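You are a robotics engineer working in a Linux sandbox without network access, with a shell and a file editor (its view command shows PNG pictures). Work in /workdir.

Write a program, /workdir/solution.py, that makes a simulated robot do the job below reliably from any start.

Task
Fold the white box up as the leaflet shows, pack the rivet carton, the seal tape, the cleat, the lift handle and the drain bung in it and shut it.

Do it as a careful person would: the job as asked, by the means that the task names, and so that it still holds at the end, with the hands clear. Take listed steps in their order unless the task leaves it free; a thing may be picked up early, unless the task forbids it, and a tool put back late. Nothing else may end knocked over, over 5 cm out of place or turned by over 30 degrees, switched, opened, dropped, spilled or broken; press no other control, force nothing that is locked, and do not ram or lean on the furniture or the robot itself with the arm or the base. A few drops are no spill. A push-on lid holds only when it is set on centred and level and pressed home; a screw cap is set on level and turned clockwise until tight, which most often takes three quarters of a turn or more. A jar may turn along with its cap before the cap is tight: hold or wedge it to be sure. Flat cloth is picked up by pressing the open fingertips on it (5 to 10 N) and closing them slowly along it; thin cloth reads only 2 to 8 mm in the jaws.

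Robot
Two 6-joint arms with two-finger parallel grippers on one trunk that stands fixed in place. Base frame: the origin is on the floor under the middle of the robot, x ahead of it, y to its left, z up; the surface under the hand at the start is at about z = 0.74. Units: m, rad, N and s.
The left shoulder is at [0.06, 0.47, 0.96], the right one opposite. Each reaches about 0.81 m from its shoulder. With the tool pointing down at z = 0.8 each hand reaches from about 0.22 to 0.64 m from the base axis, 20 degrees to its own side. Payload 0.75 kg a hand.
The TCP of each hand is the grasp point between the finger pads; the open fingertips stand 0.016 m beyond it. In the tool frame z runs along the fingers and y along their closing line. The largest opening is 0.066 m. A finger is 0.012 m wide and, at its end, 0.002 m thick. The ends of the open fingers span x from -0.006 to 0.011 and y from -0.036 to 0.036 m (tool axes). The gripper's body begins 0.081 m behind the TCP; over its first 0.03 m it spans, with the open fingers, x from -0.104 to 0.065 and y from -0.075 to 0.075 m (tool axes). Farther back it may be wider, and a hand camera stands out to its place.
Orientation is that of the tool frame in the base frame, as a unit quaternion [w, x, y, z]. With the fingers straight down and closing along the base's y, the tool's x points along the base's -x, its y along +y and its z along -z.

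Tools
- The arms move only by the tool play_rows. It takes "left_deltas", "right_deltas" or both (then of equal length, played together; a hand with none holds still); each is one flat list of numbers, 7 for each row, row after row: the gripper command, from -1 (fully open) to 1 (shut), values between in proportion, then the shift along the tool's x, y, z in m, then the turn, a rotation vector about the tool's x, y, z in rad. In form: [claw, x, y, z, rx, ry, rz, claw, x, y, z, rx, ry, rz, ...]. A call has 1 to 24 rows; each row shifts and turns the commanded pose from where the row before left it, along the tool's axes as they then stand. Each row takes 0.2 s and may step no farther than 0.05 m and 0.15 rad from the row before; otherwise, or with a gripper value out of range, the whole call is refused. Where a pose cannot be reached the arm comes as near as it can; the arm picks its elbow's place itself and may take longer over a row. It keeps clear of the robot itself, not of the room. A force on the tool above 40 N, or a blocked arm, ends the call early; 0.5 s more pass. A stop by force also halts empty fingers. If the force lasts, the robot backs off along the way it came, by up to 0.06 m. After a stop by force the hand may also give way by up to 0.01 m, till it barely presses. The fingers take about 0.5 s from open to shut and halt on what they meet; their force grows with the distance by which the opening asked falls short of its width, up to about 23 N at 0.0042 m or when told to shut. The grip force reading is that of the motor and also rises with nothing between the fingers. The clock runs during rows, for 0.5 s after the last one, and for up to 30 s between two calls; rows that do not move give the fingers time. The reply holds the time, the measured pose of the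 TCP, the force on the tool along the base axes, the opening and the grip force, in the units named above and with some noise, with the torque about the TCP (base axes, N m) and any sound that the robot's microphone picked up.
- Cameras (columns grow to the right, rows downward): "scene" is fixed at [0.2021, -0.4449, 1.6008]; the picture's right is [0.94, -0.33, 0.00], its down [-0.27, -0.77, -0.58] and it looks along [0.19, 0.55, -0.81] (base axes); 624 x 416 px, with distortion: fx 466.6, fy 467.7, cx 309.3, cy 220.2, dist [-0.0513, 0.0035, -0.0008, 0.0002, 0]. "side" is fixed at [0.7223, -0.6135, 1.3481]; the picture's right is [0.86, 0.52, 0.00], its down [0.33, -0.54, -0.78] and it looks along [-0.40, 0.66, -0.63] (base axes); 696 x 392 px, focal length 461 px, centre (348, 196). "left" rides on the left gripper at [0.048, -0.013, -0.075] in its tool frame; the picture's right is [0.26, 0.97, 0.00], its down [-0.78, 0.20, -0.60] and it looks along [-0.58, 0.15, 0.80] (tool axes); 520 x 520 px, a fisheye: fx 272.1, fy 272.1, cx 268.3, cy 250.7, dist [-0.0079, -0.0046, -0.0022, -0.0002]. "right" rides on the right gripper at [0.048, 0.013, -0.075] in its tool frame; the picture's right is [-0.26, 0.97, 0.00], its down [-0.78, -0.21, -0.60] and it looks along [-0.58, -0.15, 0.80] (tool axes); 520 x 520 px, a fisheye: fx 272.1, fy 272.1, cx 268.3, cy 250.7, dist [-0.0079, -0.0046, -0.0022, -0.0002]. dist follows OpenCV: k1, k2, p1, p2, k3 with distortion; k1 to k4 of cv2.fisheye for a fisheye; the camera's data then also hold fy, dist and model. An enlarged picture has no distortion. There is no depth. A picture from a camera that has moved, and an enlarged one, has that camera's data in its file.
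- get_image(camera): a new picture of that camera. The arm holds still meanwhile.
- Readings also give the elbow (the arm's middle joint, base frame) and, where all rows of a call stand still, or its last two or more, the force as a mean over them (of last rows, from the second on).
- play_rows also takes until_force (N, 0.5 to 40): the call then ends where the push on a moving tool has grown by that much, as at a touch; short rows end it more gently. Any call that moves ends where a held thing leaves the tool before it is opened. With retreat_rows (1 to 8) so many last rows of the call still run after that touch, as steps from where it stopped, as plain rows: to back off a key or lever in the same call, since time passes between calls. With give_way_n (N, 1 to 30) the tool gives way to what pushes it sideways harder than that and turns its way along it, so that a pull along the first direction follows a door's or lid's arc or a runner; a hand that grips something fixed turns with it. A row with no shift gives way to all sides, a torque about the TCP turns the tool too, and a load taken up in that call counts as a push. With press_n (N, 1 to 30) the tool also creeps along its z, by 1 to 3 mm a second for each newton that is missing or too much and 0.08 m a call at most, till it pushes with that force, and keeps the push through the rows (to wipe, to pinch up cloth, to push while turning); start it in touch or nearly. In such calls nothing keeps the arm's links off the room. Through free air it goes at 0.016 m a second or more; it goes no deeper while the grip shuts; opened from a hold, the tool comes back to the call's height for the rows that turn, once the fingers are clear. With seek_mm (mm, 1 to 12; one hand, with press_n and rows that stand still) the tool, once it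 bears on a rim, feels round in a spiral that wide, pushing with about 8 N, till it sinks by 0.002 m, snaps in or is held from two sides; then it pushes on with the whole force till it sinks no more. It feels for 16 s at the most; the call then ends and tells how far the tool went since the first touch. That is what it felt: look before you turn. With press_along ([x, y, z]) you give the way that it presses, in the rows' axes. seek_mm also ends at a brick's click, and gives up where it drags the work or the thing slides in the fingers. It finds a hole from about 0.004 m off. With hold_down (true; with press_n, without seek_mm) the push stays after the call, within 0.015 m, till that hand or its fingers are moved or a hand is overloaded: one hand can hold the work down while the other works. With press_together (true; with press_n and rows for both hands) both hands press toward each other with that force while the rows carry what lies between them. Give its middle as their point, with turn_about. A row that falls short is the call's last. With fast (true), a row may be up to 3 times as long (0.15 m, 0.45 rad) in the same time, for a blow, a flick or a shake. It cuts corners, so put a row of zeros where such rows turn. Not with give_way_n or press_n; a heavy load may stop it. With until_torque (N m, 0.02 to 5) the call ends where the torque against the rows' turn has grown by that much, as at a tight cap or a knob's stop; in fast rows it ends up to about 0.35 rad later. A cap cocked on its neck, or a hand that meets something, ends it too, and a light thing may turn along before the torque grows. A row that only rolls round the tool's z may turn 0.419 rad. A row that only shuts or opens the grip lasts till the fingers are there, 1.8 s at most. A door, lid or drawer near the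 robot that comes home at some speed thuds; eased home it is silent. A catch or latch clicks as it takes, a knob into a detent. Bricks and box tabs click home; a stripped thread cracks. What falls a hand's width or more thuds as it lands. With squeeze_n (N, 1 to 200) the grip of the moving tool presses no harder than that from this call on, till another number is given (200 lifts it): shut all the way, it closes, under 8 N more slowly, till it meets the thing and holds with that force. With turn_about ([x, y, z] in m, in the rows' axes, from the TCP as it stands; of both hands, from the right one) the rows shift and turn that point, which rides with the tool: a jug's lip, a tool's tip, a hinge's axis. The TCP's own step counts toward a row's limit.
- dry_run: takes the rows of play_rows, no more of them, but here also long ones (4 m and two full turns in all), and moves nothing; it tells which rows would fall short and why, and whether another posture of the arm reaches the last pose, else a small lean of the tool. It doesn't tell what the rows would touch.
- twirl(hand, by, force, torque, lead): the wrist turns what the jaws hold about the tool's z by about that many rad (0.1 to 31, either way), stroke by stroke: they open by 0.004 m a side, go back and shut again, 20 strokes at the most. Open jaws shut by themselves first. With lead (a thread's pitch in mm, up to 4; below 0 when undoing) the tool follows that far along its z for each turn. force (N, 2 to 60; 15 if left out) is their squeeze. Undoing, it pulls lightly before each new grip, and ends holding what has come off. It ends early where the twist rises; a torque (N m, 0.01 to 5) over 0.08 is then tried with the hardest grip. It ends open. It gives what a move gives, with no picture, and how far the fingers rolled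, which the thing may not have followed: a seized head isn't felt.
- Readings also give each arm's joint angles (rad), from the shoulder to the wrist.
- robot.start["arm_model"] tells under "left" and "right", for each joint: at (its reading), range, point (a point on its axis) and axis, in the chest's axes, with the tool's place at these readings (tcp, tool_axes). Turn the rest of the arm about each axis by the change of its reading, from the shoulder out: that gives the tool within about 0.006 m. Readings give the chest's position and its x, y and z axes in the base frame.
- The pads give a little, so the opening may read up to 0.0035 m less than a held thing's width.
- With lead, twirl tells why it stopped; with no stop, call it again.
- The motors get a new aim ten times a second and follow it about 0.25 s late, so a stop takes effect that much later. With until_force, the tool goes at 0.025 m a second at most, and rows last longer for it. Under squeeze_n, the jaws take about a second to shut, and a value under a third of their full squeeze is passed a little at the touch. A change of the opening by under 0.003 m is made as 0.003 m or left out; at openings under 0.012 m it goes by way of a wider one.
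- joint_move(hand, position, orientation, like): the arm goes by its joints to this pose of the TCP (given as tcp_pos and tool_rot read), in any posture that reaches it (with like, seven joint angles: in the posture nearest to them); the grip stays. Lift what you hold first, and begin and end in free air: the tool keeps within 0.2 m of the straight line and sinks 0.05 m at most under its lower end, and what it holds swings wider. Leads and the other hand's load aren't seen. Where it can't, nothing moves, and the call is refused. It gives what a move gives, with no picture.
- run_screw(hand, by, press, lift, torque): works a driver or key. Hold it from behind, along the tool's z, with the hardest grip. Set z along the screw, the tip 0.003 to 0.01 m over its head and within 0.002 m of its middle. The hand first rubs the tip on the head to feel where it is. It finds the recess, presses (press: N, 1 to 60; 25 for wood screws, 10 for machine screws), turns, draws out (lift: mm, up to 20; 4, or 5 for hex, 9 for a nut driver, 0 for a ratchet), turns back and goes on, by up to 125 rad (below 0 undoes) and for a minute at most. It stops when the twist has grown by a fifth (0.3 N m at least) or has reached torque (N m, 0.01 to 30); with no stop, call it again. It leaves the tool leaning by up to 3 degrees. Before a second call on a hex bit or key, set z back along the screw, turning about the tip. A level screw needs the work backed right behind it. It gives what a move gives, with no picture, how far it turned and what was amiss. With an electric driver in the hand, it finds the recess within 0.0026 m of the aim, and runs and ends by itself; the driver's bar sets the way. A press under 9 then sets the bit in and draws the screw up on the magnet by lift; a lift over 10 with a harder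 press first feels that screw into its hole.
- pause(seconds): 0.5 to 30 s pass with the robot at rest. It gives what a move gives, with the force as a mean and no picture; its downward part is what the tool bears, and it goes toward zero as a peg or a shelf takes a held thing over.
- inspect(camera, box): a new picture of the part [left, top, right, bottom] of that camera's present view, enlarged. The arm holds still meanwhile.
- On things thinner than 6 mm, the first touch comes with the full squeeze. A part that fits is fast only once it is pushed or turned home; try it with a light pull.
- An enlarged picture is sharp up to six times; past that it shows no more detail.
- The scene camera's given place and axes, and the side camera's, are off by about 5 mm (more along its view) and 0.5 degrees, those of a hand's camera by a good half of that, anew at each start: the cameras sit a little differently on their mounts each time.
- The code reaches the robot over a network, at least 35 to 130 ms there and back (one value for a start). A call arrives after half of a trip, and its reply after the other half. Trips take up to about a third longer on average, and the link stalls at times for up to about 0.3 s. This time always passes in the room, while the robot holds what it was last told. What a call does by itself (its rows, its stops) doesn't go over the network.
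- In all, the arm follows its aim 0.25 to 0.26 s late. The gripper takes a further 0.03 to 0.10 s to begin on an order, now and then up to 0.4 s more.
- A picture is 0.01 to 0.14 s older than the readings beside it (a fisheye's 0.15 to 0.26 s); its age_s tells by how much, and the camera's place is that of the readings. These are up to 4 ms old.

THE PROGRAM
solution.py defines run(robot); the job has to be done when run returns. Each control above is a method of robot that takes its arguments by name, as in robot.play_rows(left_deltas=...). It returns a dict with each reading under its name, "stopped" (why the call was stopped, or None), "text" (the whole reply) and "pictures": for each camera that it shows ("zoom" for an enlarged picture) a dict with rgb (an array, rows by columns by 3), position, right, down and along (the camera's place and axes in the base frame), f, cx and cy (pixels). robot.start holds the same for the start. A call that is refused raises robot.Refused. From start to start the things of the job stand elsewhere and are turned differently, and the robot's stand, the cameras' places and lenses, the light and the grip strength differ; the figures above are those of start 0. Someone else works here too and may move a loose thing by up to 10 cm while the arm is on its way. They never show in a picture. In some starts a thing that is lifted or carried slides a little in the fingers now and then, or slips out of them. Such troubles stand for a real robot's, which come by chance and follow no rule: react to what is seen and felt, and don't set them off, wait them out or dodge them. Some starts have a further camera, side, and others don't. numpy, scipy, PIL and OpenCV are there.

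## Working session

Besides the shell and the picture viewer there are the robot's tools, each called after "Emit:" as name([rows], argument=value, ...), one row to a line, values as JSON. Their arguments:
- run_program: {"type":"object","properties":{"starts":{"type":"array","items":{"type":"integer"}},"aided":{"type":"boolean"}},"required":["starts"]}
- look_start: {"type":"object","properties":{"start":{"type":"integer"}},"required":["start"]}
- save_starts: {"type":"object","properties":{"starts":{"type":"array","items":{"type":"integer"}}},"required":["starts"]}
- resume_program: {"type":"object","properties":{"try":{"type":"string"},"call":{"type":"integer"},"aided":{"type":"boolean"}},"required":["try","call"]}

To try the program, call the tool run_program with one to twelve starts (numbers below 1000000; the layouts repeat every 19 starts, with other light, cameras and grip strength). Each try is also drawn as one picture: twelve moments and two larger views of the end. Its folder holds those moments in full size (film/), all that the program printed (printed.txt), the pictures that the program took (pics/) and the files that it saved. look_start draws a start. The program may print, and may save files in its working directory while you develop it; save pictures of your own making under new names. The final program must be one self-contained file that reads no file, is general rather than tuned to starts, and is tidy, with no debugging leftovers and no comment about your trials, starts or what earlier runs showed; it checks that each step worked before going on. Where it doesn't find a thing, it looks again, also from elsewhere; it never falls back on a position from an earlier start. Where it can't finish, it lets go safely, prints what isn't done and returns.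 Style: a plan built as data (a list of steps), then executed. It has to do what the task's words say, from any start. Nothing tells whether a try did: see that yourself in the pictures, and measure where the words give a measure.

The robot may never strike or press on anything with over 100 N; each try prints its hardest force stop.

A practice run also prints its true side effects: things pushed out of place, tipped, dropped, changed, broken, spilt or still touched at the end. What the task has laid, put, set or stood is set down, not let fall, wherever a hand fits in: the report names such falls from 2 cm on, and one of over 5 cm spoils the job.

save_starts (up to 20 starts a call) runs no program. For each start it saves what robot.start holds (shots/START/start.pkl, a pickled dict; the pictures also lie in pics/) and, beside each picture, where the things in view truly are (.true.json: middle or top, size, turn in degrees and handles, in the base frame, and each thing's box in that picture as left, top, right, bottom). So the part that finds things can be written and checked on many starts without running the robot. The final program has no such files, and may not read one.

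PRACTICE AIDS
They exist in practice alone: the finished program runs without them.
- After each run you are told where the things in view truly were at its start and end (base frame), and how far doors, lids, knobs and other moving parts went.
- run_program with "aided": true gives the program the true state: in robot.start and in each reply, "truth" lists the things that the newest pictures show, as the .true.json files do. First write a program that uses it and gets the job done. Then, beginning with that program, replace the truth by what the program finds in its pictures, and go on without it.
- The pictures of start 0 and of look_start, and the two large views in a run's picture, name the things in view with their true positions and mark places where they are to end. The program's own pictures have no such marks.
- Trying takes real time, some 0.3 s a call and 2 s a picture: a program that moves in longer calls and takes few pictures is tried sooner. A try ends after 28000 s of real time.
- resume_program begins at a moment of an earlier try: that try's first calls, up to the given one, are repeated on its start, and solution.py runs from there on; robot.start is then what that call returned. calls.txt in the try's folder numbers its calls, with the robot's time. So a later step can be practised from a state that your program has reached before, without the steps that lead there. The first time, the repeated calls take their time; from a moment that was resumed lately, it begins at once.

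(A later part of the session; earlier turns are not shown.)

```bash
cd /workdir && cat dev/rig.py dev/base.py dev/all.py dev/devtools.py; cat dev/p.sh dev/o.sh
```

```text
# ---------------------------------------------------------------- moving the soft arms
TIP = pose([0.003, 0.0, 0.016], np.eye(3))
FRICTION = np.array([0.005, 0.0125, 0.007, 0.0015, 0.001, 0.0045])
COMPLIANCE = 1 / np.array([250.0, 265.0, 227.0, 40.0, 40.0, 20.0])
OPEN = 0.066


def sag(hand, q):
    """How far the arm's own weight pulls each joint from its aim."""
    t, p, a = chain(hand, q)
    upper, fore, along, across = (np.cross(v, -UP) @ a.T for v in (p[2] - p[1], p[3] - p[2], t[:3, 2], t[:3, 0]))
    outer = fore + 0.06 * along
    return np.array([0, 42.6 * upper[1] + 38.1 * outer[1], 26.6 * outer[2], 11.6 * along[3] - 2.1 * across[3],
                     8.8 * along[4] - 0.9 * across[4], 0]) / 1000


def aim(z, y=None, x=None):
    """Tool axes with the fingers along z and the closing line (or the camera's side) towards y (or x)."""
    z = unit(z)
    x = unit(np.cross(y, z)) if x is None else unit(x - z * (z @ x))
    return np.column_stack([x, np.cross(z, x), z])


class Goal:
    """Where the fingertips are to be, how far open, and with what force they push on the work."""

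    def __init__(self, p, r, gap=None, push=(0, 0, 0)):
        self.p, self.r, self.gap, self.push = np.array(p, float), np.array(r), gap, np.array(push, float)

    def but(self, by=(0, 0, 0), **new):
        return Goal(**{"p": self.p + by, "r": self.r, "gap": self.gap, "push": self.push, **new})

    def towards(self, other, s):
        return Goal(self.p + s * (other.p - self.p), self.r @ rotm(s * rotv(self.r.T @ other.r)),
                    self.gap + s * (other.gap - self.gap), self.push + s * (other.push - self.push))


class Trouble(Exception):
    """A step did not work."""


def require(condition, otherwise):
    if not condition:
        raise Trouble(otherwise)


class Rig:
    """The robot with its calibration: takes true fingertip goals, gives true poses and pictures."""

    def __init__(self, robot):
        self.robot, self.reply = robot, robot.start
        self.cal, self.ground = Calibration(robot.start), Ground()
        self.lenses = {name: Camera(pic) for name, pic in robot.start["pictures"].items()}
        self.aims, self.goal, self.slide = {}, {}, {}
        self.clicks, self.lost_at = 0, None
        self.trim = {h: np.zeros(3) for h in HANDS}
        for h in HANDS:
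            q = self.joints(h)
            self.aims[h], self.goal[h], self.slide[h] = fk(h, q - sag(h, q)), self.here(h), np.zeros(6)
            if np.linalg.norm(rotv(DOWN @ self.aims[h][:3, :3])) < 0.03:
                self.aims[h][:3, :3] = DOWN

    def joints(self, hand):
        return ik(hand, read_pose(self.reply, hand))

    def tip(self, hand):
        return self.cal.tool(hand, self.joints(hand)) @ TIP

    def gap(self, hand):
        return self.reply[hand + "_grip_width"]

    def here(self, hand):
        t = self.tip(hand)
        return Goal(t[:3, 3], t[:3, :3], self.goal[hand].gap if hand in self.goal else self.gap(hand))

    def miss(self, hand):
        return self.goal[hand].p - self.tip(hand)[:3, 3]

    def joints_for(self, hand, goal):
        return self.cal.joints(hand, pose(goal.p, goal.r) @ inv(TIP))

    def rooms(self, **goals):
        arms = {h: (self.joints_for(h, g), OPEN if g.gap is None else g.gap) for h, g in goals.items()}
        out = rooms(self.ground, arms)
        for h, goal in goals.items():
            if out[h + " joints"] < -0.015:
                out[h + " joints"] -= np.linalg.norm((self.cal.tool(h, arms[h][0]) @ TIP)[:3, 3] - goal.p)
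        return out

    def room(self, **paths):
        """The least spare room while the hands go through these goals together."""
        paths = {h: p if isinstance(p, list) else [p] for h, p in paths.items()}
        for h, path in paths.items():
            if np.abs(np.diff([self.joints_for(h, g) for g in path], axis=0)).max(initial=0) > 3:
                return -0.05
        return min(min(self.rooms(**{h: p[min(k, len(p) - 1)] for h, p in paths.items()}).values())
                   for k in range(max(map(len, paths.values()))))

    def row(self, hand, goal, last_q):
        """One row towards a goal, allowing for the joints' sag, friction and give."""
        q = self.joints_for(hand, goal.but(self.trim[hand]))
        self.slide[hand] = np.clip(self.slide[hand] + (q - last_q) / 0.003, -1, 1)
        load = COMPLIANCE * (goal.push @ jacobian(hand, q)[:3])
        step = inv(self.aims[hand]) @ fk(hand, q - sag(hand, q) + FRICTION * self.slide[hand] + load)
        shift, turn = step[:3, 3], rotv(step[:3, :3])
        shift, turn = shift / max(1, np.linalg.norm(shift) / 0.049), turn / max(1, np.linalg.norm(turn) / 0.149)
        self.aims[hand] = self.aims[hand] @ pose(shift, rotm(turn))
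        return [float(np.clip(1 - 2 * goal.gap / OPEN, -1, 1)), *shift.tolist(), *turn.tolist()], q

    def move(self, speed=0.1, rest=0, trims=None, squeeze=200, **paths):
        """Lead the hands through their goals together."""
        todo = self.stations({h: p if isinstance(p, list) else [p] for h, p in paths.items()}, speed)
        todo += todo[-1:] * rest
        q = {h: self.joints_for(h, self.goal[h].but(self.trim[h])) for h in paths}
        for h in paths:
            angles = np.array([q[h]] + [self.joints_for(h, station[h]) for station in todo])
            if np.abs(np.diff(angles, axis=0)).max() > 2:
                raise Trouble(f"the {h} wrist cannot turn that far")
        self.guard(todo)
        self.trim.update(trims or {})
        while todo:
            rows, done = {h + "_deltas": [] for h in paths}, min(len(todo), 24)
            for station, h in itertools.product(todo[:done], paths):
                row, q[h] = self.row(h, station[h], q[h])
                rows[h + "_deltas"] += row
            self.reply = self.robot.play_rows(squeeze_n=squeeze, **rows)
            self.clicks += self.reply["text"].count("click")
            stop = self.reply["stopped"] or "out of reach" in self.reply["text"] and "a hand could not reach"
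            if stop:
                for h in paths:
                    self.aims[h], self.goal[h] = fk(h, self.joints(h) - sag(h, self.joints(h))), self.here(h)
                if "left the tool" not in stop:
                    raise Trouble(stop)
                self.lost_at = self.goal[h].p
                done = int(re.search(r"row (\d+)|$", stop).group(1) or done)
            self.goal.update(todo[done - 1])
            todo = todo[done:]

    def way(self, hand, a, b, level=True):
        """Goals from a to b along which the joints turn evenly, and the height changes evenly."""
        qa, qb = self.joints_for(hand, a), self.joints_for(hand, b)
        n = 1 + int(max(np.linalg.norm(b.p - a.p) / 0.033, np.linalg.norm((qb - qa)[3:]) / 0.12))
        tips = [self.cal.tool(hand, qa + (qb - qa) * k / n) @ TIP for k in range(1, n)]
        return [Goal([*t[:2, 3], z], t[:3, :3], b.gap) for t, z in zip(tips, np.linspace(a.p[2], b.p[2], n + 1)[1:])] + [b]

    def travel(self, hand, goal, clear, below=0.0, squeeze=200):
        """Go up, over what is in the way (the balls clear, by below more) and down to a goal in free air."""
        start, other = self.goal[hand].but(push=(0, 0, 0)), OTHER[hand]
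        best = (-1, None)
        for height in TABLE + below + np.array([0.05, 0.09, 0.13, 0.18, 0.24]):
            a, b = (g.but(UP * max(height - g.p[2], 0)) for g in (start, goal))
            way = self.way(hand, a, b)
            room = min(self.room(**{hand: way[::2], other: self.goal[other]}), min(
                min(apart(body(hand, self.joints_for(hand, g), OPEN), clear) - 0.025, g.p[2] - TABLE - 0.03) - below
                for g in way[::2]))
            if room > best[0] + 0.002:
                best = room, [a] + way + [goal]
            if room > 0.004:
                break
        self.move(speed=0.2, rest=1, squeeze=squeeze, **{hand: best[1]})
        self.learn_trim(hand)

    def settle(self, hand, within=0.001, axes=(1, 1, 1), tries=4, squeeze=200):
        """Trim the aim till the free fingertips are at their goal."""
        for _ in range(tries):
            miss = self.miss(hand) * axes
            if np.linalg.norm(miss) < within:
                return
            self.move(trims={hand: np.clip(self.trim[hand] + 0.7 * miss, -0.02, 0.02)}, squeeze=squeeze,
                      **{hand: self.goal[hand]})

    def learn_trim(self, hand):
        self.trim[hand] = self.trim[hand] + 0.4 * self.miss(hand)

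    def look(self, name, at=None, radius=None):
        """A calibrated picture, enlarged to a ball round a point if one is given."""
        q, lens = self.joints(name) if name in HANDS else None, self.lenses[name]
        t = self.cal.camera(name, q, lens.t)
        if at is None:
            pic = self.robot.get_image(camera=name)["pictures"][name]
        else:
            size = np.array(lens.rgb.shape[1::-1])
            u = np.clip(lens.lens((at - t[:3, 3]) @ t[:3, :3]), 10, size - 10)
            k = lens.f[0] * radius / np.linalg.norm(at - t[:3, 3])
            part = np.r_[np.maximum(u - k, 0), np.minimum(u + k, size)]
            pic = self.robot.inspect(camera=name, box=[int(v) for v in part])["pictures"]["zoom"]
        return self.place(View(pic, name, q))

    def place(self, view):
        view.t, view.mount = self.cal.camera(view.name, view.q, self.lenses[view.name].t), self.cal.mount.get(view.name)
        return view

    def roomiest(self, options, enough=0.005):
        """The first of the options (paths by hand) that has room enough, else the one with most."""
        best = (-1, None)
        for paths in options:
            best = max(best, (self.room(**paths), paths), key=first)
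            if best[0] > enough:
                break
        return best[1]

    def wait(self, seconds):
        for _ in range(int(np.ceil(seconds / 30))):
            self.reply = self.robot.pause(seconds=max(float(seconds / np.ceil(seconds / 30)), 0.5))

    def stations(self, paths, speed):
        """The hands' goals row by row; a hand whose list is shorter waits at its last."""
        out = [{h: self.goal[h] for h in paths}]
        for k in range(max(map(len, paths.values()))):
            ends = {h: path[min(k, len(path) - 1)] for h, path in paths.items()}
            legs = {h: (out[-1][h], g.but(gap=out[-1][h].gap if g.gap is None else g.gap)) for h, g in ends.items()}
            n = int(np.ceil(max(max(np.linalg.norm(b.p - a.p) / (0.2 * speed), np.linalg.norm(b.push - a.push) / 6,
                                    np.linalg.norm(rotv(a.r.T @ b.r)) / 0.13, 1) for a, b in legs.values())))
            out += [{h: a.towards(b, j / n) for h, (a, b) in legs.items()} for j in range(1, n + 1)]
        return out[1:]

    def guard(self, stations):
        """Refuse a move that would lead into the table, the deck or the other arm."""
        now = self.rooms(**self.goal)
        for station in stations[::-2]:
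            for kind, room in self.rooms(**self.goal | station).items():
                if room < min(TOUCHING.get(kind.split()[-1], -1), now[kind] - 0.002):
                    raise Trouble(f"no room ({kind})")
import contextlib
import functools
import itertools
import re

import numpy as np
import cv2
from scipy.spatial.transform import Rotation as Rot
from scipy.optimize import least_squares
from scipy.spatial.distance import cdist
from scipy import ndimage

HANDS = ("left", "right")
SIDE = {"left": 1.0, "right": -1.0}
OTHER = {"left": "right", "right": "left"}


def first(pair):
    return pair[0]


def unit(v):
    v = np.asarray(v, float)
    return v / np.linalg.norm(v)


def rotm(v):
    return cv2.Rodrigues(np.asarray(v, float))[0]


def rotv(m):
    return Rot.from_matrix(m).as_rotvec()


def rx(a):
    c, s = np.cos(a), np.sin(a)
    return np.array([[1, 0, 0], [0, c, -s], [0, s, c]])


def ry(a):
    c, s = np.cos(a), np.sin(a)
    return np.array([[c, 0, s], [0, 1, 0], [-s, 0, c]])


def rz(a):
    c, s = np.cos(a), np.sin(a)
    return np.array([[c, -s, 0], [s, c, 0], [0, 0, 1]])


def pose(p, r):
    t = np.eye(4)
    t[:3, :3], t[:3, 3] = r, p
    return t


def inv(t):
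    return pose(-t[:3, :3].T @ t[:3, 3], t[:3, :3].T)


def read_pose(reply, hand):
    w, x, y, z = reply[hand + "_tool_rot"]
    return pose(reply[hand + "_tcp_pos"], Rot.from_quat([x, y, z, w]).as_matrix())


def read_joints(reply, hand):
    return np.delete(np.array(reply[hand + "_joint angles"], float), 2)


DOWN = np.diag([-1.0, 1.0, -1.0])
UPPER, FORE, HAND = np.array([0.05955, 0.0, 0.3]), 0.3, 0.1998
LIMITS = np.array([[-3.05, 3.05], [-1.81, 1.22], [0.035, 3.10], [-3.05, 3.05], [-1.83, 2.199], [-3.05, 3.05]])


def shoulder(hand):
    return np.array([0.06, 0.47 * SIDE[hand], 0.96])


def chain(hand, q):
    """Tool pose, and a point on each joint's axis with that axis."""
    s = -SIDE[hand]
    r1 = rz(s * q[0])
    r2 = r1 @ ry(q[1])
    r3 = r2 @ ry(q[2])
    r4 = r3 @ rz(s * q[3])
    r5 = r4 @ ry(q[4])
    p0 = shoulder(hand)
    elbow = p0 + r2 @ UPPER
    wrist = elbow + FORE * r3[:, 2]
    points = np.array([p0, p0, elbow, wrist, wrist, wrist])
    axes = np.array([[0, 0, s], r1[:, 1], r1[:, 1], s * r3[:, 2], r4[:, 1], s * r5[:, 2]])
    return pose(wrist + HAND * r5[:, 2], r5 @ rz(s * q[5])), points, axes


def fk(hand, q):
    return chain(hand, q)[0]


def jacobian(hand, q):
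    t, points, axes = chain(hand, q)
    return np.vstack([np.cross(axes, t[:3, 3] - points).T, axes.T])


def ik(hand, t):
    """Joint angles (elbow up, wrist bent forward) for a tool pose; stretched out when it is too far."""
    s = -SIDE[hand]
    w = t[:3, 3] - HAND * t[:3, 2] - shoulder(hand)
    head, d, a = np.arctan2(w[1], w[0]), np.linalg.norm(w), np.linalg.norm(UPPER)
    d = min(d, a + FORE - 1e-4)
    skew = np.arctan2(UPPER[0], UPPER[2])
    q2 = np.arctan2(np.hypot(w[0], w[1]), w[2]) - np.arccos((a * a + d * d - FORE ** 2) / (2 * a * d)) - skew
    q3 = np.pi - np.arccos((a * a + FORE ** 2 - d * d) / (2 * a * FORE)) + skew
    m = (rz(head) @ ry(q2 + q3)).T @ t[:3, :3]
    return np.array([s * head, q2, q3, s * np.arctan2(m[1, 2], m[0, 2]), np.arccos(np.clip(m[2, 2], -1, 1)),
                     s * np.arctan2(m[2, 1], -m[2, 0])])


class Camera:
    """A picture with its lens and its place."""

    def __init__(self, pic):
        self.rgb = np.asarray(pic["rgb"])
        self.f = np.array([pic["f"], pic.get("fy", pic["f"])], float)
        self.c = np.array([pic["cx"], pic["cy"]], float)
        self.model, self.dist = pic.get("model"), pic.get("dist")
        u, _, vt = np.linalg.svd(np.column_stack([pic["right"], pic["down"], pic["along"]]))
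        self.t = pose(pic["position"], u @ vt)

    def lens(self, p):
        """Pixels of points given in the camera's axes."""
        if self.model == "fisheye":
            r = np.maximum(np.hypot(p[..., 0], p[..., 1]), 1e-9)
            th, k = np.arctan2(r, p[..., 2]), self.dist
            t2 = np.minimum(th, 1.6) ** 2
            xy = p[..., :2] * (th * (1 + t2 * (k[0] + t2 * (k[1] + t2 * (k[2] + t2 * k[3])))) / r)[..., None]
        else:
            xy = p[..., :2] / np.maximum(p[..., 2:], 1e-4)
            if self.dist is not None:
                k1, k2, p1, p2, k3 = self.dist
                x, y = np.clip(xy[..., 0], -1.5, 1.5), np.clip(xy[..., 1], -1.5, 1.5)
                r2 = x * x + y * y
                g = 1 + r2 * (k1 + r2 * (k2 + r2 * k3))
                xy = np.stack([x * g + 2 * p1 * x * y + p2 * (r2 + 2 * x * x),
                               y * g + p1 * (r2 + 2 * y * y) + 2 * p2 * x * y], -1)
        return xy * self.f + self.c - 0.5

    def project(self, p):
        return self.lens((np.asarray(p, float) - self.t[:3, 3]) @ self.t[:3, :3])

    def rays(self, px):
        xy = (np.asarray(px, float).reshape(-1, 2) + 0.5 - self.c) / self.f
        if self.model == "fisheye":
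            rd, k = np.maximum(np.hypot(*xy.T), 1e-9), self.dist
            th = rd.copy()
            for _ in range(8):
                t2 = th * th
                th = rd / (1 + t2 * (k[0] + t2 * (k[1] + t2 * (k[2] + t2 * k[3]))))
            d = np.column_stack([xy * (np.sin(th) / rd)[:, None], np.cos(th)])
        else:
            if self.dist is not None:
                xy = cv2.undistortPoints(xy[:, None], np.eye(3), np.asarray(self.dist, float))[:, 0]
            d = np.column_stack([xy, np.ones(len(xy))])
        return (d / np.linalg.norm(d, axis=1)[:, None]) @ self.t[:3, :3].T

    def on_plane(self, px, z):
        d = self.rays(px)
        return self.t[:3, 3] + d * ((z - self.t[2, 3]) / d[:, 2])[:, None]


def sample(img, px, border=0.0):
    px = np.clip(np.asarray(px, np.float32), -50, 5000)
    flat = px.reshape(-1, px.shape[-2], 2)
    out = cv2.remap(img, flat[..., 0], flat[..., 1], cv2.INTER_LINEAR, borderValue=border)
    return out.reshape(px.shape[:-1] + img.shape[2:])


def find_steps(img, u, n, reach, hidden=None):
    """Where the picture darkens most along the normals n from the pixels u: offset and depth."""
    s = np.arange(-reach - 1.5, reach + 1.6, 0.5)
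    px = u[:, None] + n[:, None] * s[None, :, None]
    profile = sample(img, px)
    fall = profile[:, :-4] - profile[:, 4:]
    if hidden is not None:
        fall = fall * (sample(hidden, px, 1.0)[:, 2:-2] < 0.01)
    s = s[2:-2]
    k = 1 + np.argmax((fall * (1 - 0.4 * (s / (reach + 1)) ** 2))[:, 1:-1], axis=1)
    i = np.arange(len(k))
    a, b, c = fall[i, k - 1], fall[i, k], fall[i, k + 1]
    depth = np.where((b >= a) & (b >= c), b, 0)
    return s[k] + 0.25 * np.clip((a - c) / np.minimum(a - 2 * b + c, -1e-6), -2, 2), depth
def experiment(j):
    j.step = getattr(j, 'step', 0)
    while j.step < min(len(PLAN), UNTIL):
        what, step, args, creases = PLAN[j.step]
        for attempt in range(TRIES):
            try:
                if attempt:
                    j.stand_back()
                    if j.box: j.find_box(creases)
                step(j, *args); break
            except Trouble as e:
                print('  TROUBLE', j.rig.robot.n, what, '-', str(e)[:100], [f.name for f in traceback.extract_tb(e.__traceback__) if hasattr(Job, f.name)])
                if j.box: peek(0, 0, 0.25)
        else: return
        j.step += 1; snap(what)
UNTIL, TRIES = 99, 2


# ==== development harness (not part of the final program)
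import pickle, base64, zlib, time, traceback
np.set_printoptions(precision=1, suppress=True, linewidth=200)
import builtins
_out = open('out.txt', 'w')
def print(*a, **k): builtins.print(*a, **k, file=_out, flush=True)
class Spy:
    def __init__(s, robot): s._r, s.start, s.Refused, s.n, s.log, s.rig = robot, robot.start, robot.Refused, 0, [], None
    def __getattr__(s, name):
        def call(**kw):
            r = getattr(s._r, name)(**kw); s.n += 1
            if name == 'play_rows':
                g = s.rig
                s.log.append(dict(kind='move', n=s.n, hands=[h for h in HANDS if h + '_deltas' in kw], r={k: v for k, v in r.items() if k not in ('pictures', 'truth')},
                    aims={h: g.aims[h].copy() for h in HANDS}, slide=dict(g.slide), trim=dict(g.trim), goal={h: dict(vars(g.goal[h])) for h in HANDS}))
                odd = [l for l in r['text'].split('\n') if not l.startswith(('time', 'left_', 'right_', 'chest', 'left joints', 'right joints', 'stops so far'))]
                if odd or r['stopped']: print('  !! call', s.n, odd, r['stopped'])
            s.truth = r.get('truth')
            return r
        return call
_look = Rig.look
def look_logged(self, name, at=None, radius=None):
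    v = _look(self, name, at, radius)
    v.n = self.robot.n; cv2.imwrite(f'p{v.n:03d}_{name}.jpg', v.rgb[:, :, ::-1], [1, 97])
    self.robot.log.append(dict(kind='pic', n=self.robot.n, name=name, q=v.q, t=v.t.copy(), given=v.given, f=v.f, c=v.c, model=v.model, dist=v.dist, truth=self.robot.truth,
        tips={h: self.tip(h) for h in HANDS}, gaps={h: self.gap(h) for h in HANDS}, box=(JOB.box.t.copy(), JOB.box.angles.copy()) if getattr(JOB, 'box', None) else None))
    return v
Rig.look = look_logged
JOB = None
def truth_line(est=False, loose=()):
    out = []
    for t in JOB.rig.robot.truth or []:
        if t['name'] == 'white box':
            c = np.array(t['centre']); b = JOB.box
            out.insert(0, f"off{((c - b.t[:3, 3]) @ rz(b.yaw) * 1000).round().astype(int)[:2]}{t['yaw'] - np.degrees(b.yaw):.0f}" + (f" tilt {t['tilt']}" if t['tilt'] else ''))
        elif 'now' in t and t['name'][10:] in TRUE_NAME:
            n = TRUE_NAME[t['name'][10:]]; wrong = est and abs(JOB.box[n] - t['now']) > 4
            if abs(t['now'] - LAST.get(n, 0)) > 3 or wrong or n in loose: out.append(f"{short(n)}={t['now']:.0f}" + (f"({JOB.box[n]:.0f})" if wrong else '')); LAST[n] = t['now']
    return ' '.join(out[:1] + sorted(out[1:]))
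def snap(tag):
    spy = JOB.rig.robot; JOB.rig.robot = None
    for l in JOB.rig.lenses.values(): l.rgb = np.zeros_like(l.rgb)
    def plain(o):
        if isinstance(o, dict): return {k: plain(v) for k, v in o.items()}
        if isinstance(o, (list, tuple)): return type(o)(plain(v) for v in o)
        if isinstance(o, View): return None
        if type(o).__name__ in globals() and hasattr(o, '__dict__'): return {'__cls': type(o).__name__, **plain(vars(o))}
        return o
    open(f'snap_{spy.n}.pkl', 'wb').write(zlib.compress(pickle.dumps((spy.n, plain(JOB))))); JOB.rig.robot = spy
    print(f'== snap {spy.n} {tag} t={JOB.rig.reply["time"]}')
def unplain(o):
    if isinstance(o, dict):
        d = {k: unplain(v) for k, v in o.items()}
        if '__cls' in d:
            x = object.__new__(globals()[d.pop('__cls')]); x.__dict__.update(d); return x
        return d
    if isinstance(o, (list, tuple)): return type(o)(unplain(v) for v in o)
    return o
def run(robot):
    global JOB
    spy = Spy(robot)
    if STATE:
        spy.n, d = pickle.loads(zlib.decompress(base64.b64decode(STATE))); JOB = unplain(d); JOB.rig.robot = spy
    else: JOB = Job(spy)
    spy.rig = JOB.rig
    try: experiment(JOB)
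    except Exception: print(*[l for l in traceback.format_exc().split("\n") if "~~" not in l and "^^" not in l][-8:], sep="\n")
    pickle.dump(spy.log, open('log.pkl', 'wb')); snap('end')
def show(tag, *hands):
    rig = JOB.rig
    print(rig.robot.n, tag, *[f"| {h[0]} {JOB.local(h)} e{(rig.tip(h)[:3,3]-rig.goal[h].p)@rz(JOB.box.yaw)*1000} F{np.array(rig.reply.get(h+'_mean force',rig.reply[h+'_ft_force']))@rz(JOB.box.yaw)} g{rig.gap(h)*1000:.1f}" for h in hands or HANDS])
def peek(u=0, v=0, r=0.2, cams=('scene',), w=20):
    for c in cams: JOB.rig.look(c, JOB.box.t[:3, 3] + rz(JOB.box.yaw) @ [u, v, w] / 1000, r) if r else JOB.rig.look(c)
    print('    pic', JOB.rig.robot.n, truth_line())
def true_angle(name):
    for t in JOB.rig.robot.truth or []:
        if t['name'] == 'white box ' + name: return t['now']
    return -1
TRUE_NAME = {'front wall': 'front', 'wall top': 'top', 'inner wall': 'inner', 'back wall': 'back', 'lid': 'lid', 'lid flap': 'flap'}
for a_, b_ in (('left', 'near'), ('right', 'far')):
    TRUE_NAME.update({a_ + ' side': b_, a_ + ' front ear': b_ + ' front ear', a_ + ' back ear': b_ + ' back ear', a_ + ' lid wing': b_ + ' wing'})
def short(n): return ''.join(w[0] for w in n.split()) if ' ' in n else n
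LAST = {}
_move = Rig.move
def move_checked(self, speed=0.1, rest=0, trims=None, squeeze=200, **paths):
    P = {h: paths.get(h, self.goal[h]) for h in HANDS}; P = {h: p if isinstance(p, list) else [p] for h, p in P.items()}; worst = (0,)
    for k in range(max(map(len, P.values()))):
        for n, v in self.rooms(**{h: p[min(k, len(p) - 1)] for h, p in P.items()}).items():
            if n.split()[0] in paths or n.startswith('the'): worst = min(worst, (round(v * 1000), n, k))
    if worst[0] < 0: print('  ?? call', self.robot.n + 1, worst, where())
    return _move(self, speed, rest, trims, squeeze, **paths)
Rig.move = move_checked

def where(): return '>'.join(f.name for f in traceback.extract_stack() if hasattr(Job, f.name))

def why(**paths):
    paths = {h: p if isinstance(p, list) else [p] for h, p in paths.items()}
    return '%d %s@%d' % min((round(v * 1000), n, k) for k in range(max(map(len, paths.values()))) for n, v in JOB.rig.rooms(**{h: p[min(k, len(p) - 1)] for h, p in paths.items()}).items())

def compare(box, views, matched, sought, loose):
    T = [t for e in JOB.rig.robot.log[-len(views):] for t in e.get('truth') or []]
    JOB.rig.robot.truth = list({t['name']: t for t in T}.values()); old, JOB.box = JOB.box, box
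    JOB.rig.robot.log[-1]['watch'] = (len(views), loose)
    print('    seen', JOB.rig.robot.n, f'{matched.sum()}/{sought.sum()}', *[f'{short(n)}~{JOB.box[n]:.0f}' for n in loose or ()], truth_line(True, loose or ())); JOB.box = old


def note_thing(thing, score, t):
    T = [x for e in JOB.rig.robot.log for x in e.get('truth') or [] if x['name'] == thing.name][-1:]
    print('    thing', JOB.rig.robot.n, thing.name, f'{score:.2f}', *[f"off{((x['centre'][:2] - t[:2, 3]) * 1000).round().astype(int)}{(x['yaw'] - np.degrees(np.arctan2(t[1, 0], t[0, 0])) + 90) % 180 - 90:.0f} tilt {x['tilt']}" for x in T])


def note_place(stay, best, paths):
    print('    place', round(stay * 1000), '>', round(best[0] * 1000), (best[1] * [1000, 1000, 57.3]).round(), [why(**p) for p in paths(JOB.box.put(*best[1]))])
# p.sh DIR [from-call] : compact log
awk -v f=${2:-0} '{n=0; for(i=1;i<=NF&&!n;i++) if($i ~ /^[0-9]+$/) n=$i; if($1=="place"||$1=="plan") n=last; last=n; if(n>=f) print}' runs/$1*/out.txt | sed -E 's/^ *//; s/ +/ /g; s/\[ /[/g; s/== snap/==/; s/\[.stopped in row ([0-9]+) \((l|r)[a-z]* hand\): the held thing left.*/LEFT \2\1/; s/ t=[0-9.]+$//; s/\(the readings.*//' | cut -c1-${W:-170}
#!/bin/bash
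# o.sh [cols h] [pic numbers...] : print the last run's output and make a montage
d=${D:-$(ls -d runs/* | tail -1)}; echo $d; [ -z "$Q" ] && cut -c1-${W:-190} $d/out.txt | sed -E 's/ [a-z ]+=-?0\b//g'
if [ $# -ge 2 ]; then c=$1; h=$2; shift 2; if [ $# -gt 0 ]; then f=$(for n in "$@"; do ls $d/p$(printf %03d $n)_*; done); else f=$(ls $d/p[0-9]*.jpg); fi; python3 dev/mont.py $c $h $f; fi
```

```bash
cd /workdir && grep -n "def fold_ear" dev/job.py; sed -n '/def fold_ear/,/def roll_front/p' dev/job.py; echo -----OLD; sed -n '/def raise_front/,/def roll_front/p' dev/job_old.py; bash dev/p.sh 053_start0 238; ls runs/053_start0*/ | head -50; cat dev/ed.py
```

```text
256:    def fold_ear(self, s, end):
    def fold_ear(self, s, end):
        rig, name = self.rig, ear_name(s, end)

        def hands(box):
            path = ear_turn(box, s, end, np.linspace(box[name], 155, 10))
            return rig.roomiest({"left": [path[0].but(gap=0.036)] + path, "right": goal} for goal in front_pins(box))

        if self.box[name] < 75:
            self.make_room(lambda box: [hands(box)])
            self.hold(hands(self.box)["right"])
            opened, *path = hands(self.box)["left"]
            self.go("left", opened, 0.035)
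            self.take("left", path[0], 0.036)
            rig.move(speed=0.07, rest=12, left=path)
            rig.move(speed=0.07, left=ear_turn(self.box, s, end, (140, 120, 105, 90)))
            self.box[name] = 88
            self.let_go("left", 0.025, 0.07)
            self.watch("left", loose={name: (-30, 120)})
        require(self.box[name] > 70, "the ear does not stay in")

    def raise_front(self):
        """Lift the box by a side, get a finger under the front wall, press the floor down and push the wall up."""
        rig = self.rig
        if self.box["front"] < 40:
            self.make_room(lambda box: [{"left": side_grip(box, 1), "right": wall_lift(box, 25, 70)},
                                        {"left": floor_pin(box), "right": [wall_lift(box, a) for a in (25, 60, 100)]}])
            side = side_grip(self.box, 1)
            self.park("right")
            self.go("left", backed(side, 0.05, 0.034))
            self.take("left", side, 0.034)
            self.go("right", wall_lift(self.box, 25, 60))
            rig.move(left=side.but(UP * 0.06))
            rig.move(right=wall_lift(self.box, 25))
            rig.move(left=side.but(UP * 0.014))
            self.let_go("left", 0.03, 0.05)
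            self.press(left=floor_pin(self.box))
            self.box = self.box.copy({"front": 16, "top": 8, "inner": 6})
            self.watch("left", shift=0.03, loose={"front": (0, 40)})
            require(self.box["front"] > 8, "the finger is not under the front wall")
            rig.move(speed=0.06, rest=18, right=[wall_lift(self.box, a) for a in range(30, 101, 10)])
            rig.move(right=[wall_lift(self.box, a) for a in range(90, 20, -15)] + [wall_lift(self.box, 25, 70)])
            self.box = self.box.copy({"front": 52, "top": 0, "inner": 0})
            self.lift("left", by=0.08)
            self.watch("left", loose={"front": (0, 90)})
        require(self.box["front"] > 38, "the front wall does not stay up")

    def roll_front(self):
-----OLD
    def raise_front(self):
        """Lift the box by a side, get a finger under the front wall, press the floor down and push the wall up."""
        rig = self.rig

        def handle(box, gap):
            return at(box, (101.5, -15, 24), -UP, -90, gap)

        def floor(box):
            return pin(box, 0, 40, 25, -90, 18, camera=0)

        self.slide(lambda box: [{"left": handle(box, 30), "right": wall_lift(box, 25, 45, 180, 60)},
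                                {"left": floor(box), "right": [wall_roll(box, a, 15, 180) for a in (0, 90, 180)]}])
        self.go("right", wall_lift(self.box, 25, 45, 180, 60))
        self.go("left", handle(self.box, 30), 0.04)
        rig.move(left=handle(self.box, 30))
        rig.move(rest=2, left=handle(self.box, 0))
        rig.move(left=handle(self.box, 0).but(UP * 0.06))
        peek()
        rig.move(right=wall_lift(self.box, 25, 45, 180))
        rig.move(rest=1, left=[handle(self.box, 0).but(UP * 0.025), handle(self.box, 30).but(UP * 0.025)])
        self.lift("left")
        peek()
        self.press(left=floor(self.box))
        peek()
        self.watch(["scene", "left"], 0.01, loose=["front", "top", "inner"])
        rig.move(speed=0.06, right=[wall_lift(self.box, a, 45, 180) for a in range(30, 101, 10)])
        rig.wait(20)
        show("up"), peek()
        rig.move(right=[wall_lift(self.box, a, 45, 180) for a in range(90, 20, -15)])
        self.box["front"] = 55
        self.watch(["scene", "left"], loose=["front", "top", "inner"])

    def lock_front(self):
        rig = self.rig
        first = wall_roll(self.box, 0, 25, 180)
        back = self.box.t[:3, :3] @ [0, -0.085, -0.03]
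        rig.move(right=[wall_lift(self.box, 25, 45, 180, 70), wall_lift(self.box, 25, 45, 180, 70).but(gap=0.03), first.but(back)])
        for part in ((0, 20, 40, 60, 75, 90), (105, 120, 135), (145, 155)):
            rig.move(speed=0.05, right=[wall_roll(self.box, a, np.interp(a, [100, 160], [25, 17]), 180) for a in part])
            show(part[-1], "right"), peek(0, -60, 0.13)
        self.lift("left", by=0.1)
        snap("low")
        rig.move(rest=3, right=at(self.box, (0, -73, 7), lean(17, 90), 180, 0, -8 * UP))
        show("shut", "right"), peek(0, -60, 0.13)
        rig.wait(3)
        show("shut", "right"), peek(-55, -68, 0.04, w=5), peek(55, -68, 0.04, ["left"], w=5)

    def reach_in(self, hand, goal, gap, back=0.04):
        """Come to a grip along the fingers, with open jaws."""
        self.go(hand, goal.but(-back * goal.r[:, 2], gap=gap))

    def take(self, hand, goal, gap):
        self.rig.move(speed=0.07, **{hand: goal.but(gap=gap)})
        self.rig.settle(hand, 0.002, tries=2)
        self.rig.move(rest=2, **{hand: goal})

    def let_go(self, hand, gap, back=0.04):
        here = self.rig.here(hand).but(gap=gap)
        self.rig.move(rest=1, **{hand: [here, here, here, here.but(-back * here.r[:, 2])]})

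    def stand_lid(self):
        rig, flat = self.rig, pitched(self.box, 0)
        self.take("left", flap_turn(self.box, [(0, 0, 0)])[0], 0.064)
        steps = [(pitched(flat, 19 - 19 * k), (35 * k, 0, 0)) for k in (0.33, 0.66, 1)]
        rig.move(right=[wall_grip(box, 20).but(push=-4 * UP) for box, _ in steps], left=[flap_turn(box, [p])[0] for box, p in steps])
        self.box = flat
        rig.move(left=flap_turn(flat, np.linspace((35, 0, 0), (90, 14, 0), 6)))
        rig.wait(3)
        show("back up"), peek(0, 60, 0.2, w=100)
        rig.move(left=flap_turn(flat, np.linspace((90, 14, 0), (45, 0, 0), 5)))
        self.let_go("left", 0.05)
        self.box = flat.copy({"back": 40})
        self.watch(["scene", "left"], loose={"back": (10, 80)})

    def fold_wing(self, s):
        rig, name = self.rig, SIDES[s] + " wing"
        self.reach_in("left", wing_turn(self.box, s, [self.box[name]])[0], 0.05, 0.05)
        self.watch(["scene", "left"], loose={"back": (20, 65)})
        path = wing_turn(self.box, s, np.linspace(self.box[name], 138, 9))
        self.take("left", path[0], 0.05)
        rig.move(speed=0.07, left=path)
        rig.wait(2)
        show(name), peek(0, 100, 0.16, ["side"], w=80)
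        rig.move(speed=0.07, left=wing_turn(self.box, s, (120, 105, 90, 78)))
        self.let_go("left", 0.025, 0.06)
        self.box[name] = 75

    def pitch(self, degrees):
        steps = np.linspace(np.degrees(np.arcsin(self.box.t[2, 1])), degrees, 4)
        self.rig.move(rest=1, right=[wall_grip(pitched(self.box, a), 20).but(push=-3 * UP) for a in steps])
        self.box = pitched(self.box, degrees)

    def fold_flap(self):
        rig = self.rig

        def now():
            return [self.box[n] for n in ("back", "lid", "flap")]

        self.reach_in("left", flap_turn(self.box, [now()])[0], 0.05)
        self.watch(["scene", "left"], loose={"back": (15, 65)})
        self.take("left", flap_turn(self.box, [now()])[0], 0.05)
        rig.move(left=flap_turn(self.box, np.linspace(now(), (35, 0, 118), 9)))
        rig.wait(3)
        show("flap"), peek(0, 60, 0.2, ["scene", "side"], w=100)
        rig.move(left=flap_turn(self.box, np.linspace((35, 0, 118), (42, 0, 66), 5)))
        self.let_go("left", 0.03)
        self.box["flap"] = 66
        self.watch(["scene", "left"], loose={"back": (10, 80), "flap": (0, 110)})

    def crease_wing(self, s):
        rig, name = self.rig, SIDES[s] + " wing"
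        self.reach_in("left", wing_pinch(self.box, s, [self.box[name]])[0], 0.066, 0.105)
        self.watch(["scene", "left"], loose={"back": (20, 65)})
        path = wing_pinch(self.box, s, np.linspace(self.box[name], 165, 7))
        self.take("left", path[0], 0.066)
        rig.move(speed=0.05, left=path)
        rig.wait(3)
        show(name), peek(0, 100, 0.16, ["side"], w=80), peek(r=0, cams=["left"])
        path = wing_pinch(self.box, s, (145, 125, 105, 90))
        rig.move(speed=0.07, left=path)
        self.let_go("left", 0.066, 0.105)
        self.box[name] = 95
        self.watch(["scene", "left"], loose={"back": (20, 65), name: (40, 120)})
seen 238 551/758 nfe~84 off[1 -2]-0 nfe=86
== 238 fold the near front ear in
place 0 > 6 [405. 201. -9.] ['12 right joints@0', '7 right joints@2']
seen 247 749/1027 off[1 -2]-0
seen 261 453/622 front~-4 off[2 -1]-0 front=0 nbe=78(88) top=0(5)
TROUBLE 261 raise the front wall - the finger is not under the front wall ['raise_front']
pic 262 off[2 -1]-0
seen 274 1028/1496 front~-0 off[2 -1]-0 front=0 nbe=69(87)
seen 289 470/624 front~-3 off[2 -1]-0 front=1 nbe=69(87) top=1(5)
TROUBLE 289 raise the front wall - the finger is not under the front wall ['raise_front']
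pic 290 off[2 -1]-0
== 290 end
calls.txt
film
film.png
log.pkl
out.txt
p208_scene.jpg
p209_left.jpg
p210_side.jpg
p221_scene.jpg
p222_left.jpg
p223_side.jpg
p236_scene.jpg
p237_left.jpg
p238_side.jpg
p245_scene.jpg
p246_left.jpg
p247_side.jpg
p259_scene.jpg
p260_left.jpg
p261_side.jpg
p262_scene.jpg
p268_left.jpg
p270_right.jpg
p271_scene.jpg
p272_right.jpg
p273_left.jpg
p274_side.jpg
p287_scene.jpg
p288_left.jpg
p289_side.jpg
p290_scene.jpg
pics
printed.txt
snap_223.pkl
snap_238.pkl
snap_290.pkl
solution.py
def ed(name,*pairs):
    p=f'/workdir/dev/{name}.py'; s=open(p).read()
    for a,b in zip(pairs[::2],pairs[1::2]):
        if a not in s: print('MISSING in',name,':',a[:70])
        s=s.replace(a,b)
    open(p,'w').write(s)
def put(name,text):
    """replace (or append) the functions / methods given in text, by name"""
    import re
    p=f'/workdir/dev/{name}.py'; s=open(p).read()
    text=text.strip('\n'); ind=re.match(r' *',text).group()
    last=None
    for blk in re.split(rf'\n+(?={ind}(?:def|class) )',text):
        head=re.match(rf'{ind}(def|class) \w+',blk).group()
        m=re.search(rf'^{head}\b.*?(?=\n+ {{0,{len(ind)}}}[^ \n]|\n*\Z)',s,re.S|re.M)
        if m: s=s[:m.start()]+blk+s[m.end():]; last=m.start()+len(blk)
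        elif last: blk=('\n\n' if ind else '\n\n\n')+blk; s=s[:last]+blk+s[last:]; last+=len(blk)
        else: s=s.rstrip('\n')+('\n\n' if ind else '\n\n\n')+blk+'\n'
    open(p,'w').write(s)
def cut(name,*fns):
    import re
    p=f'/workdir/dev/{name}.py'; s=open(p).read()
    for fn in fns:
        ind=re.search(rf'^( *)(def|class) {fn}\b',s,re.M).group(1)
        s=re.sub(rf'^{ind}(def|class) {fn}\b.*?(\n+(?= {{0,{len(ind)}}}[^ \n])|\Z)','',s,count=1,flags=re.S|re.M)
    open(p,'w').write(s)
```

```bash
cd /workdir && D=$(ls -d runs/053_start0*) Q=1 bash dev/o.sh 3 420 259 261 245
```

```text
runs/053_start0
```

View /workdir/pics/a.png

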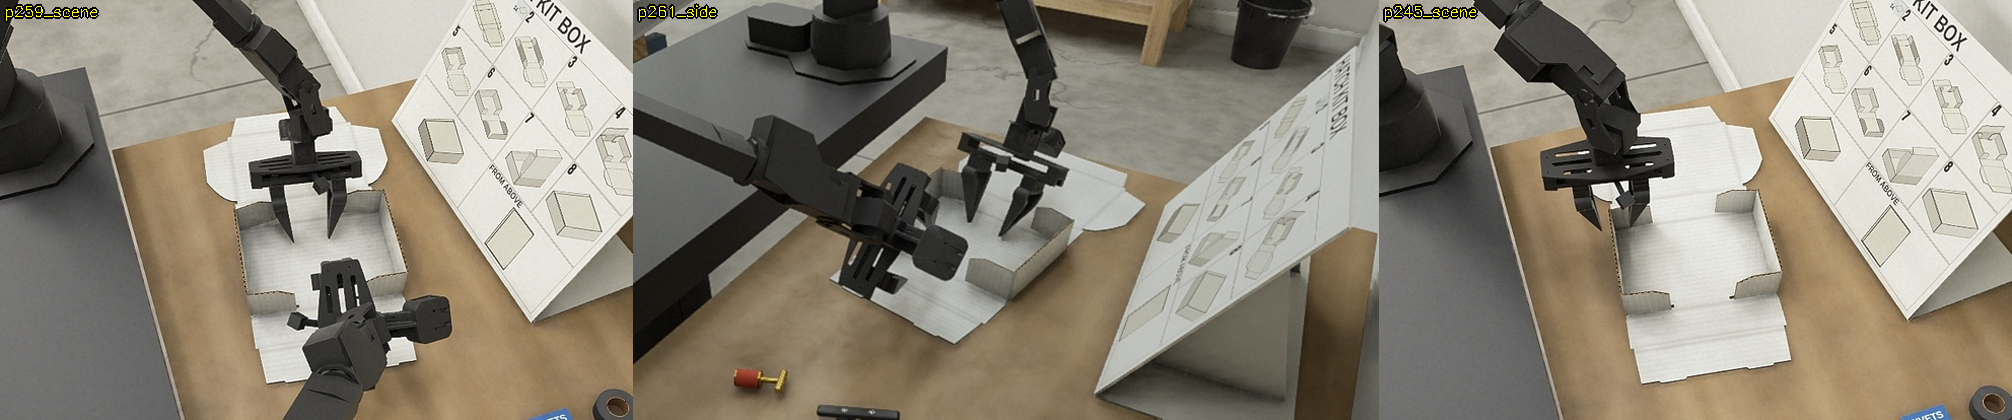

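```bash
cd /workdir && grep -A5 "^def wall_lift" runs/032*/solution.py; cut -c1-200 runs/032*/out.txt | head -20
```

```text
def wall_lift(box, angle, tilt, camera, out=0):
    """The lower finger of the open hand under the front wall, which stands at angle."""
    v, up = polar(np.interp(angle, [25, 60], [68, 40]), angle) + polar(1.5, angle - 90)
    return at(box, (0, -76.5 - v - out, 1.5 + up), lean(tilt, 90), camera, 64, finger=-90)


123 near back ear | l [-85.5  28.6  27.8] e[-0.4 -7.2  0.2] F[ 3.9 -6.3 -5.7] g2.0
    pic 124 box off [ 3 -6  4] 0 tilt 1 ffe=-6 front=-5 inner=3 nbe=155 near=86 nfe=-34
    seen 128 box off [ 4 -1  2] 0 nbe=88 near=87 nfe=-34
== snap 128 ear t=221.4
136 far back ear | l [81.5 28.1 26.8] e[-3.6 -7.7 -0.8] F[-6.   0.8  0.4] g2.0
    pic 137 box off [ 3 -6  1] 0 far=86 fbe=154 ffe=-6 near=87 nfe=-34
    seen 141 box off [ 4 -1  2] -0 far=86 fbe=88 ffe=-6 near=87 nfe=-34
== snap 141 ear t=247.5
place 3 [395. 227.  -2.] 69 ['6 right joints@0']
    seen 150 box off [ 5 -2  2] -0 fbe=88 ffe=-6 nbe=88 nfe=-34
slid [-6.5  6.  -0.3]
159 far front ear | l [ 85.4 -33.9  28.8] e[0.4 1.9 1.2] F[-7.3  4.6  3.3] g2.0
    pic 160 box off [ 5 -1  2] -0 far=88 fbe=88 ffe=154 near=87 nfe=-34
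    seen 164 box off [ 4 -2  2] -0 far=86 fbe=88 ffe=88 near=87 nfe=-34
== snap 164 ear t=292.8
  ?? call 165 (-5, 'the other arm', 12) fold_ear>hold>press>go
173 near front ear | l [-83.8 -38.3  29.9] e[ 1.2 -2.5  2.3] F[ 4.2 -4.8 -3.3] g2.0
    pic 174 box off [ 8 -3  3] -1 tilt 1 far=86 ffe=88 front=-4 inner=2 nbe=88 near=86 nfe=153
    seen 178 box off [ 4 -2  2] -0 far=86 ffe=88 nbe=88 near=88 nfe=88
== snap 178 ear t=324.8
```

```bash
cd /workdir && tail -n +21 runs/032*/out.txt | sed -E 's/ (far|near|fbe|ffe|nbe|nfe)=8[5-9]//g' | cut -c1-150 | head -14; ls runs/032*/p1[89]* runs/032*/p20* | xargs -n1 basename | tr '\n' ' '
```

```text
place 2 [390. 140.  -8.] 55 ['11 left joints@0', '6 right joints@1']
    seen 188 box off [5 0 2] 0
slid [-5.8 -2.1  1.3]
    pic 195 box off [ 6  0 34] 0 tilt 13 far=76
    pic 199 box off [ 9 13 17] -3 tilt 8 far=81 front=2 inner=2 top=2
    pic 202 box off [ 8 13  1] -4 front=16 inner=6 top=8
    seen 204 box off [ 5 -1  1] -0 front=16 inner=6 top=8
206 up | l [-5.5 26.6  4.9] e[-0.9  1.6 -0.4] F[-1.7  1.4 24. ] g50.7 | r [  7.6 -53.4  62.3] e[ 7.6 -5.  -1.5] F[ -2.3 -11.8   4.6] g64.6
    pic 207 box off [5 0 1] -0 ffe=93 front=91 nfe=100
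    seen 210 box off [ 4 -1  1] -0 front=52
== snap 210 front t=391.9
212 40 | l [-6.  25.5  5. ] e[-0.8  1.6 -0.3] F[-1.9  2.  22.8] g50.7 | r [  2.5 -73.1  75.5] e[ 2.5 -2.3 -0.2] F[ -3.7 -12.5   2.5] g25.2
    pic 213 box off [ 5 -1  1] -0 ffe=96 front=91 inner=12 nfe=108 top=18
214 90 | l [-5.9 25.5  5. ] e[-0.7  1.6 -0.3] F[-0.9  0.2 22.6] g50.7 | r [  3.1 -61.7  54.9] e[3.1 1.3 7. ] F[-3.7 -9.8  4.4] g42.2
p185_scene.jpg p186_right.jpg p187_left.jpg p188_side.jpg p195_scene.jpg p199_scene.jpg p202_scene.jpg p203_scene.jpg p204_left.jpg p207_scene.jpg p209_scene.jpg 
```

```bash
cd /workdir && D=$(ls -d runs/032*) Q=1 bash dev/o.sh 3 400 195 199 202
```

```text
runs/032_start8
```

View /workdir/pics/a.png

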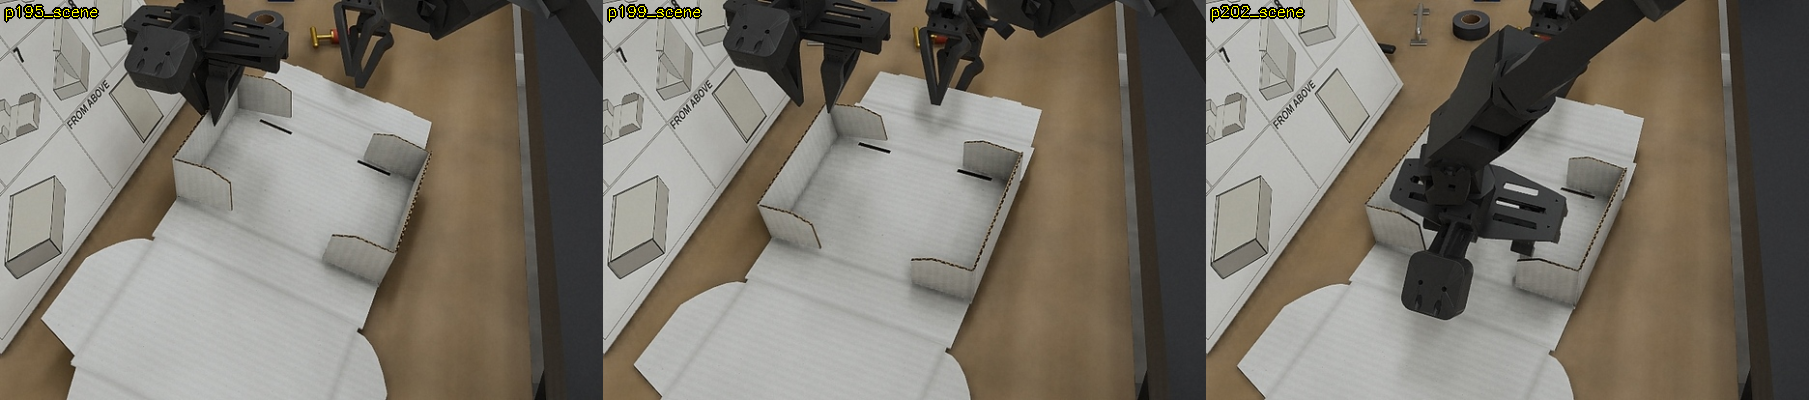

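```bash
cd /workdir && python3 - <<'E'
exec(open('dev/ed.py').read())
put('moves','''
def wall_lift(box, angle, out=0, higher=0):
    """The lower finger of the open hand under the front wall, which stands at angle."""
    v, up = polar(np.interp(angle, [25, 60], [68, 40]), angle) + polar(1.5, angle - 90)
    return at(box, (0, -76.5 - v - out, 1.5 + up + higher), lean(45, 90), 180, 64, finger=-90)


def floor_pin(box):
    return pin(box, 0, 36, 25, -90, 18, 28, 0)
''')
ed('job','''[{"left": side_grip(box, 1), "right": wall_lift(box, 25, 70)},''','''[{"left": side_grip(box, 1), "right": wall_lift(box, 25, 64, -17)},''',
'''wall_lift(self.box, 25, 60))
            rig.move(left=side.but(UP * 0.06))
            rig.move(right=wall_lift(self.box, 25))
            rig.move(left=side.but(UP * 0.014))''','''wall_lift(self.box, 25, 64, -17))
            rig.move(left=side.but(UP * 0.06))
            peek()
            rig.move(right=[wall_lift(self.box, 25, 30, -17), wall_lift(self.box, 25)])
            rig.move(left=side.but(UP * 0.02))''',
'[wall_lift(self.box, 25, 70)])','[wall_lift(self.box, 25, 50, 15)])')
E
python3 dev/mk.py all 053_start0 238
```

```text
(no output)
```

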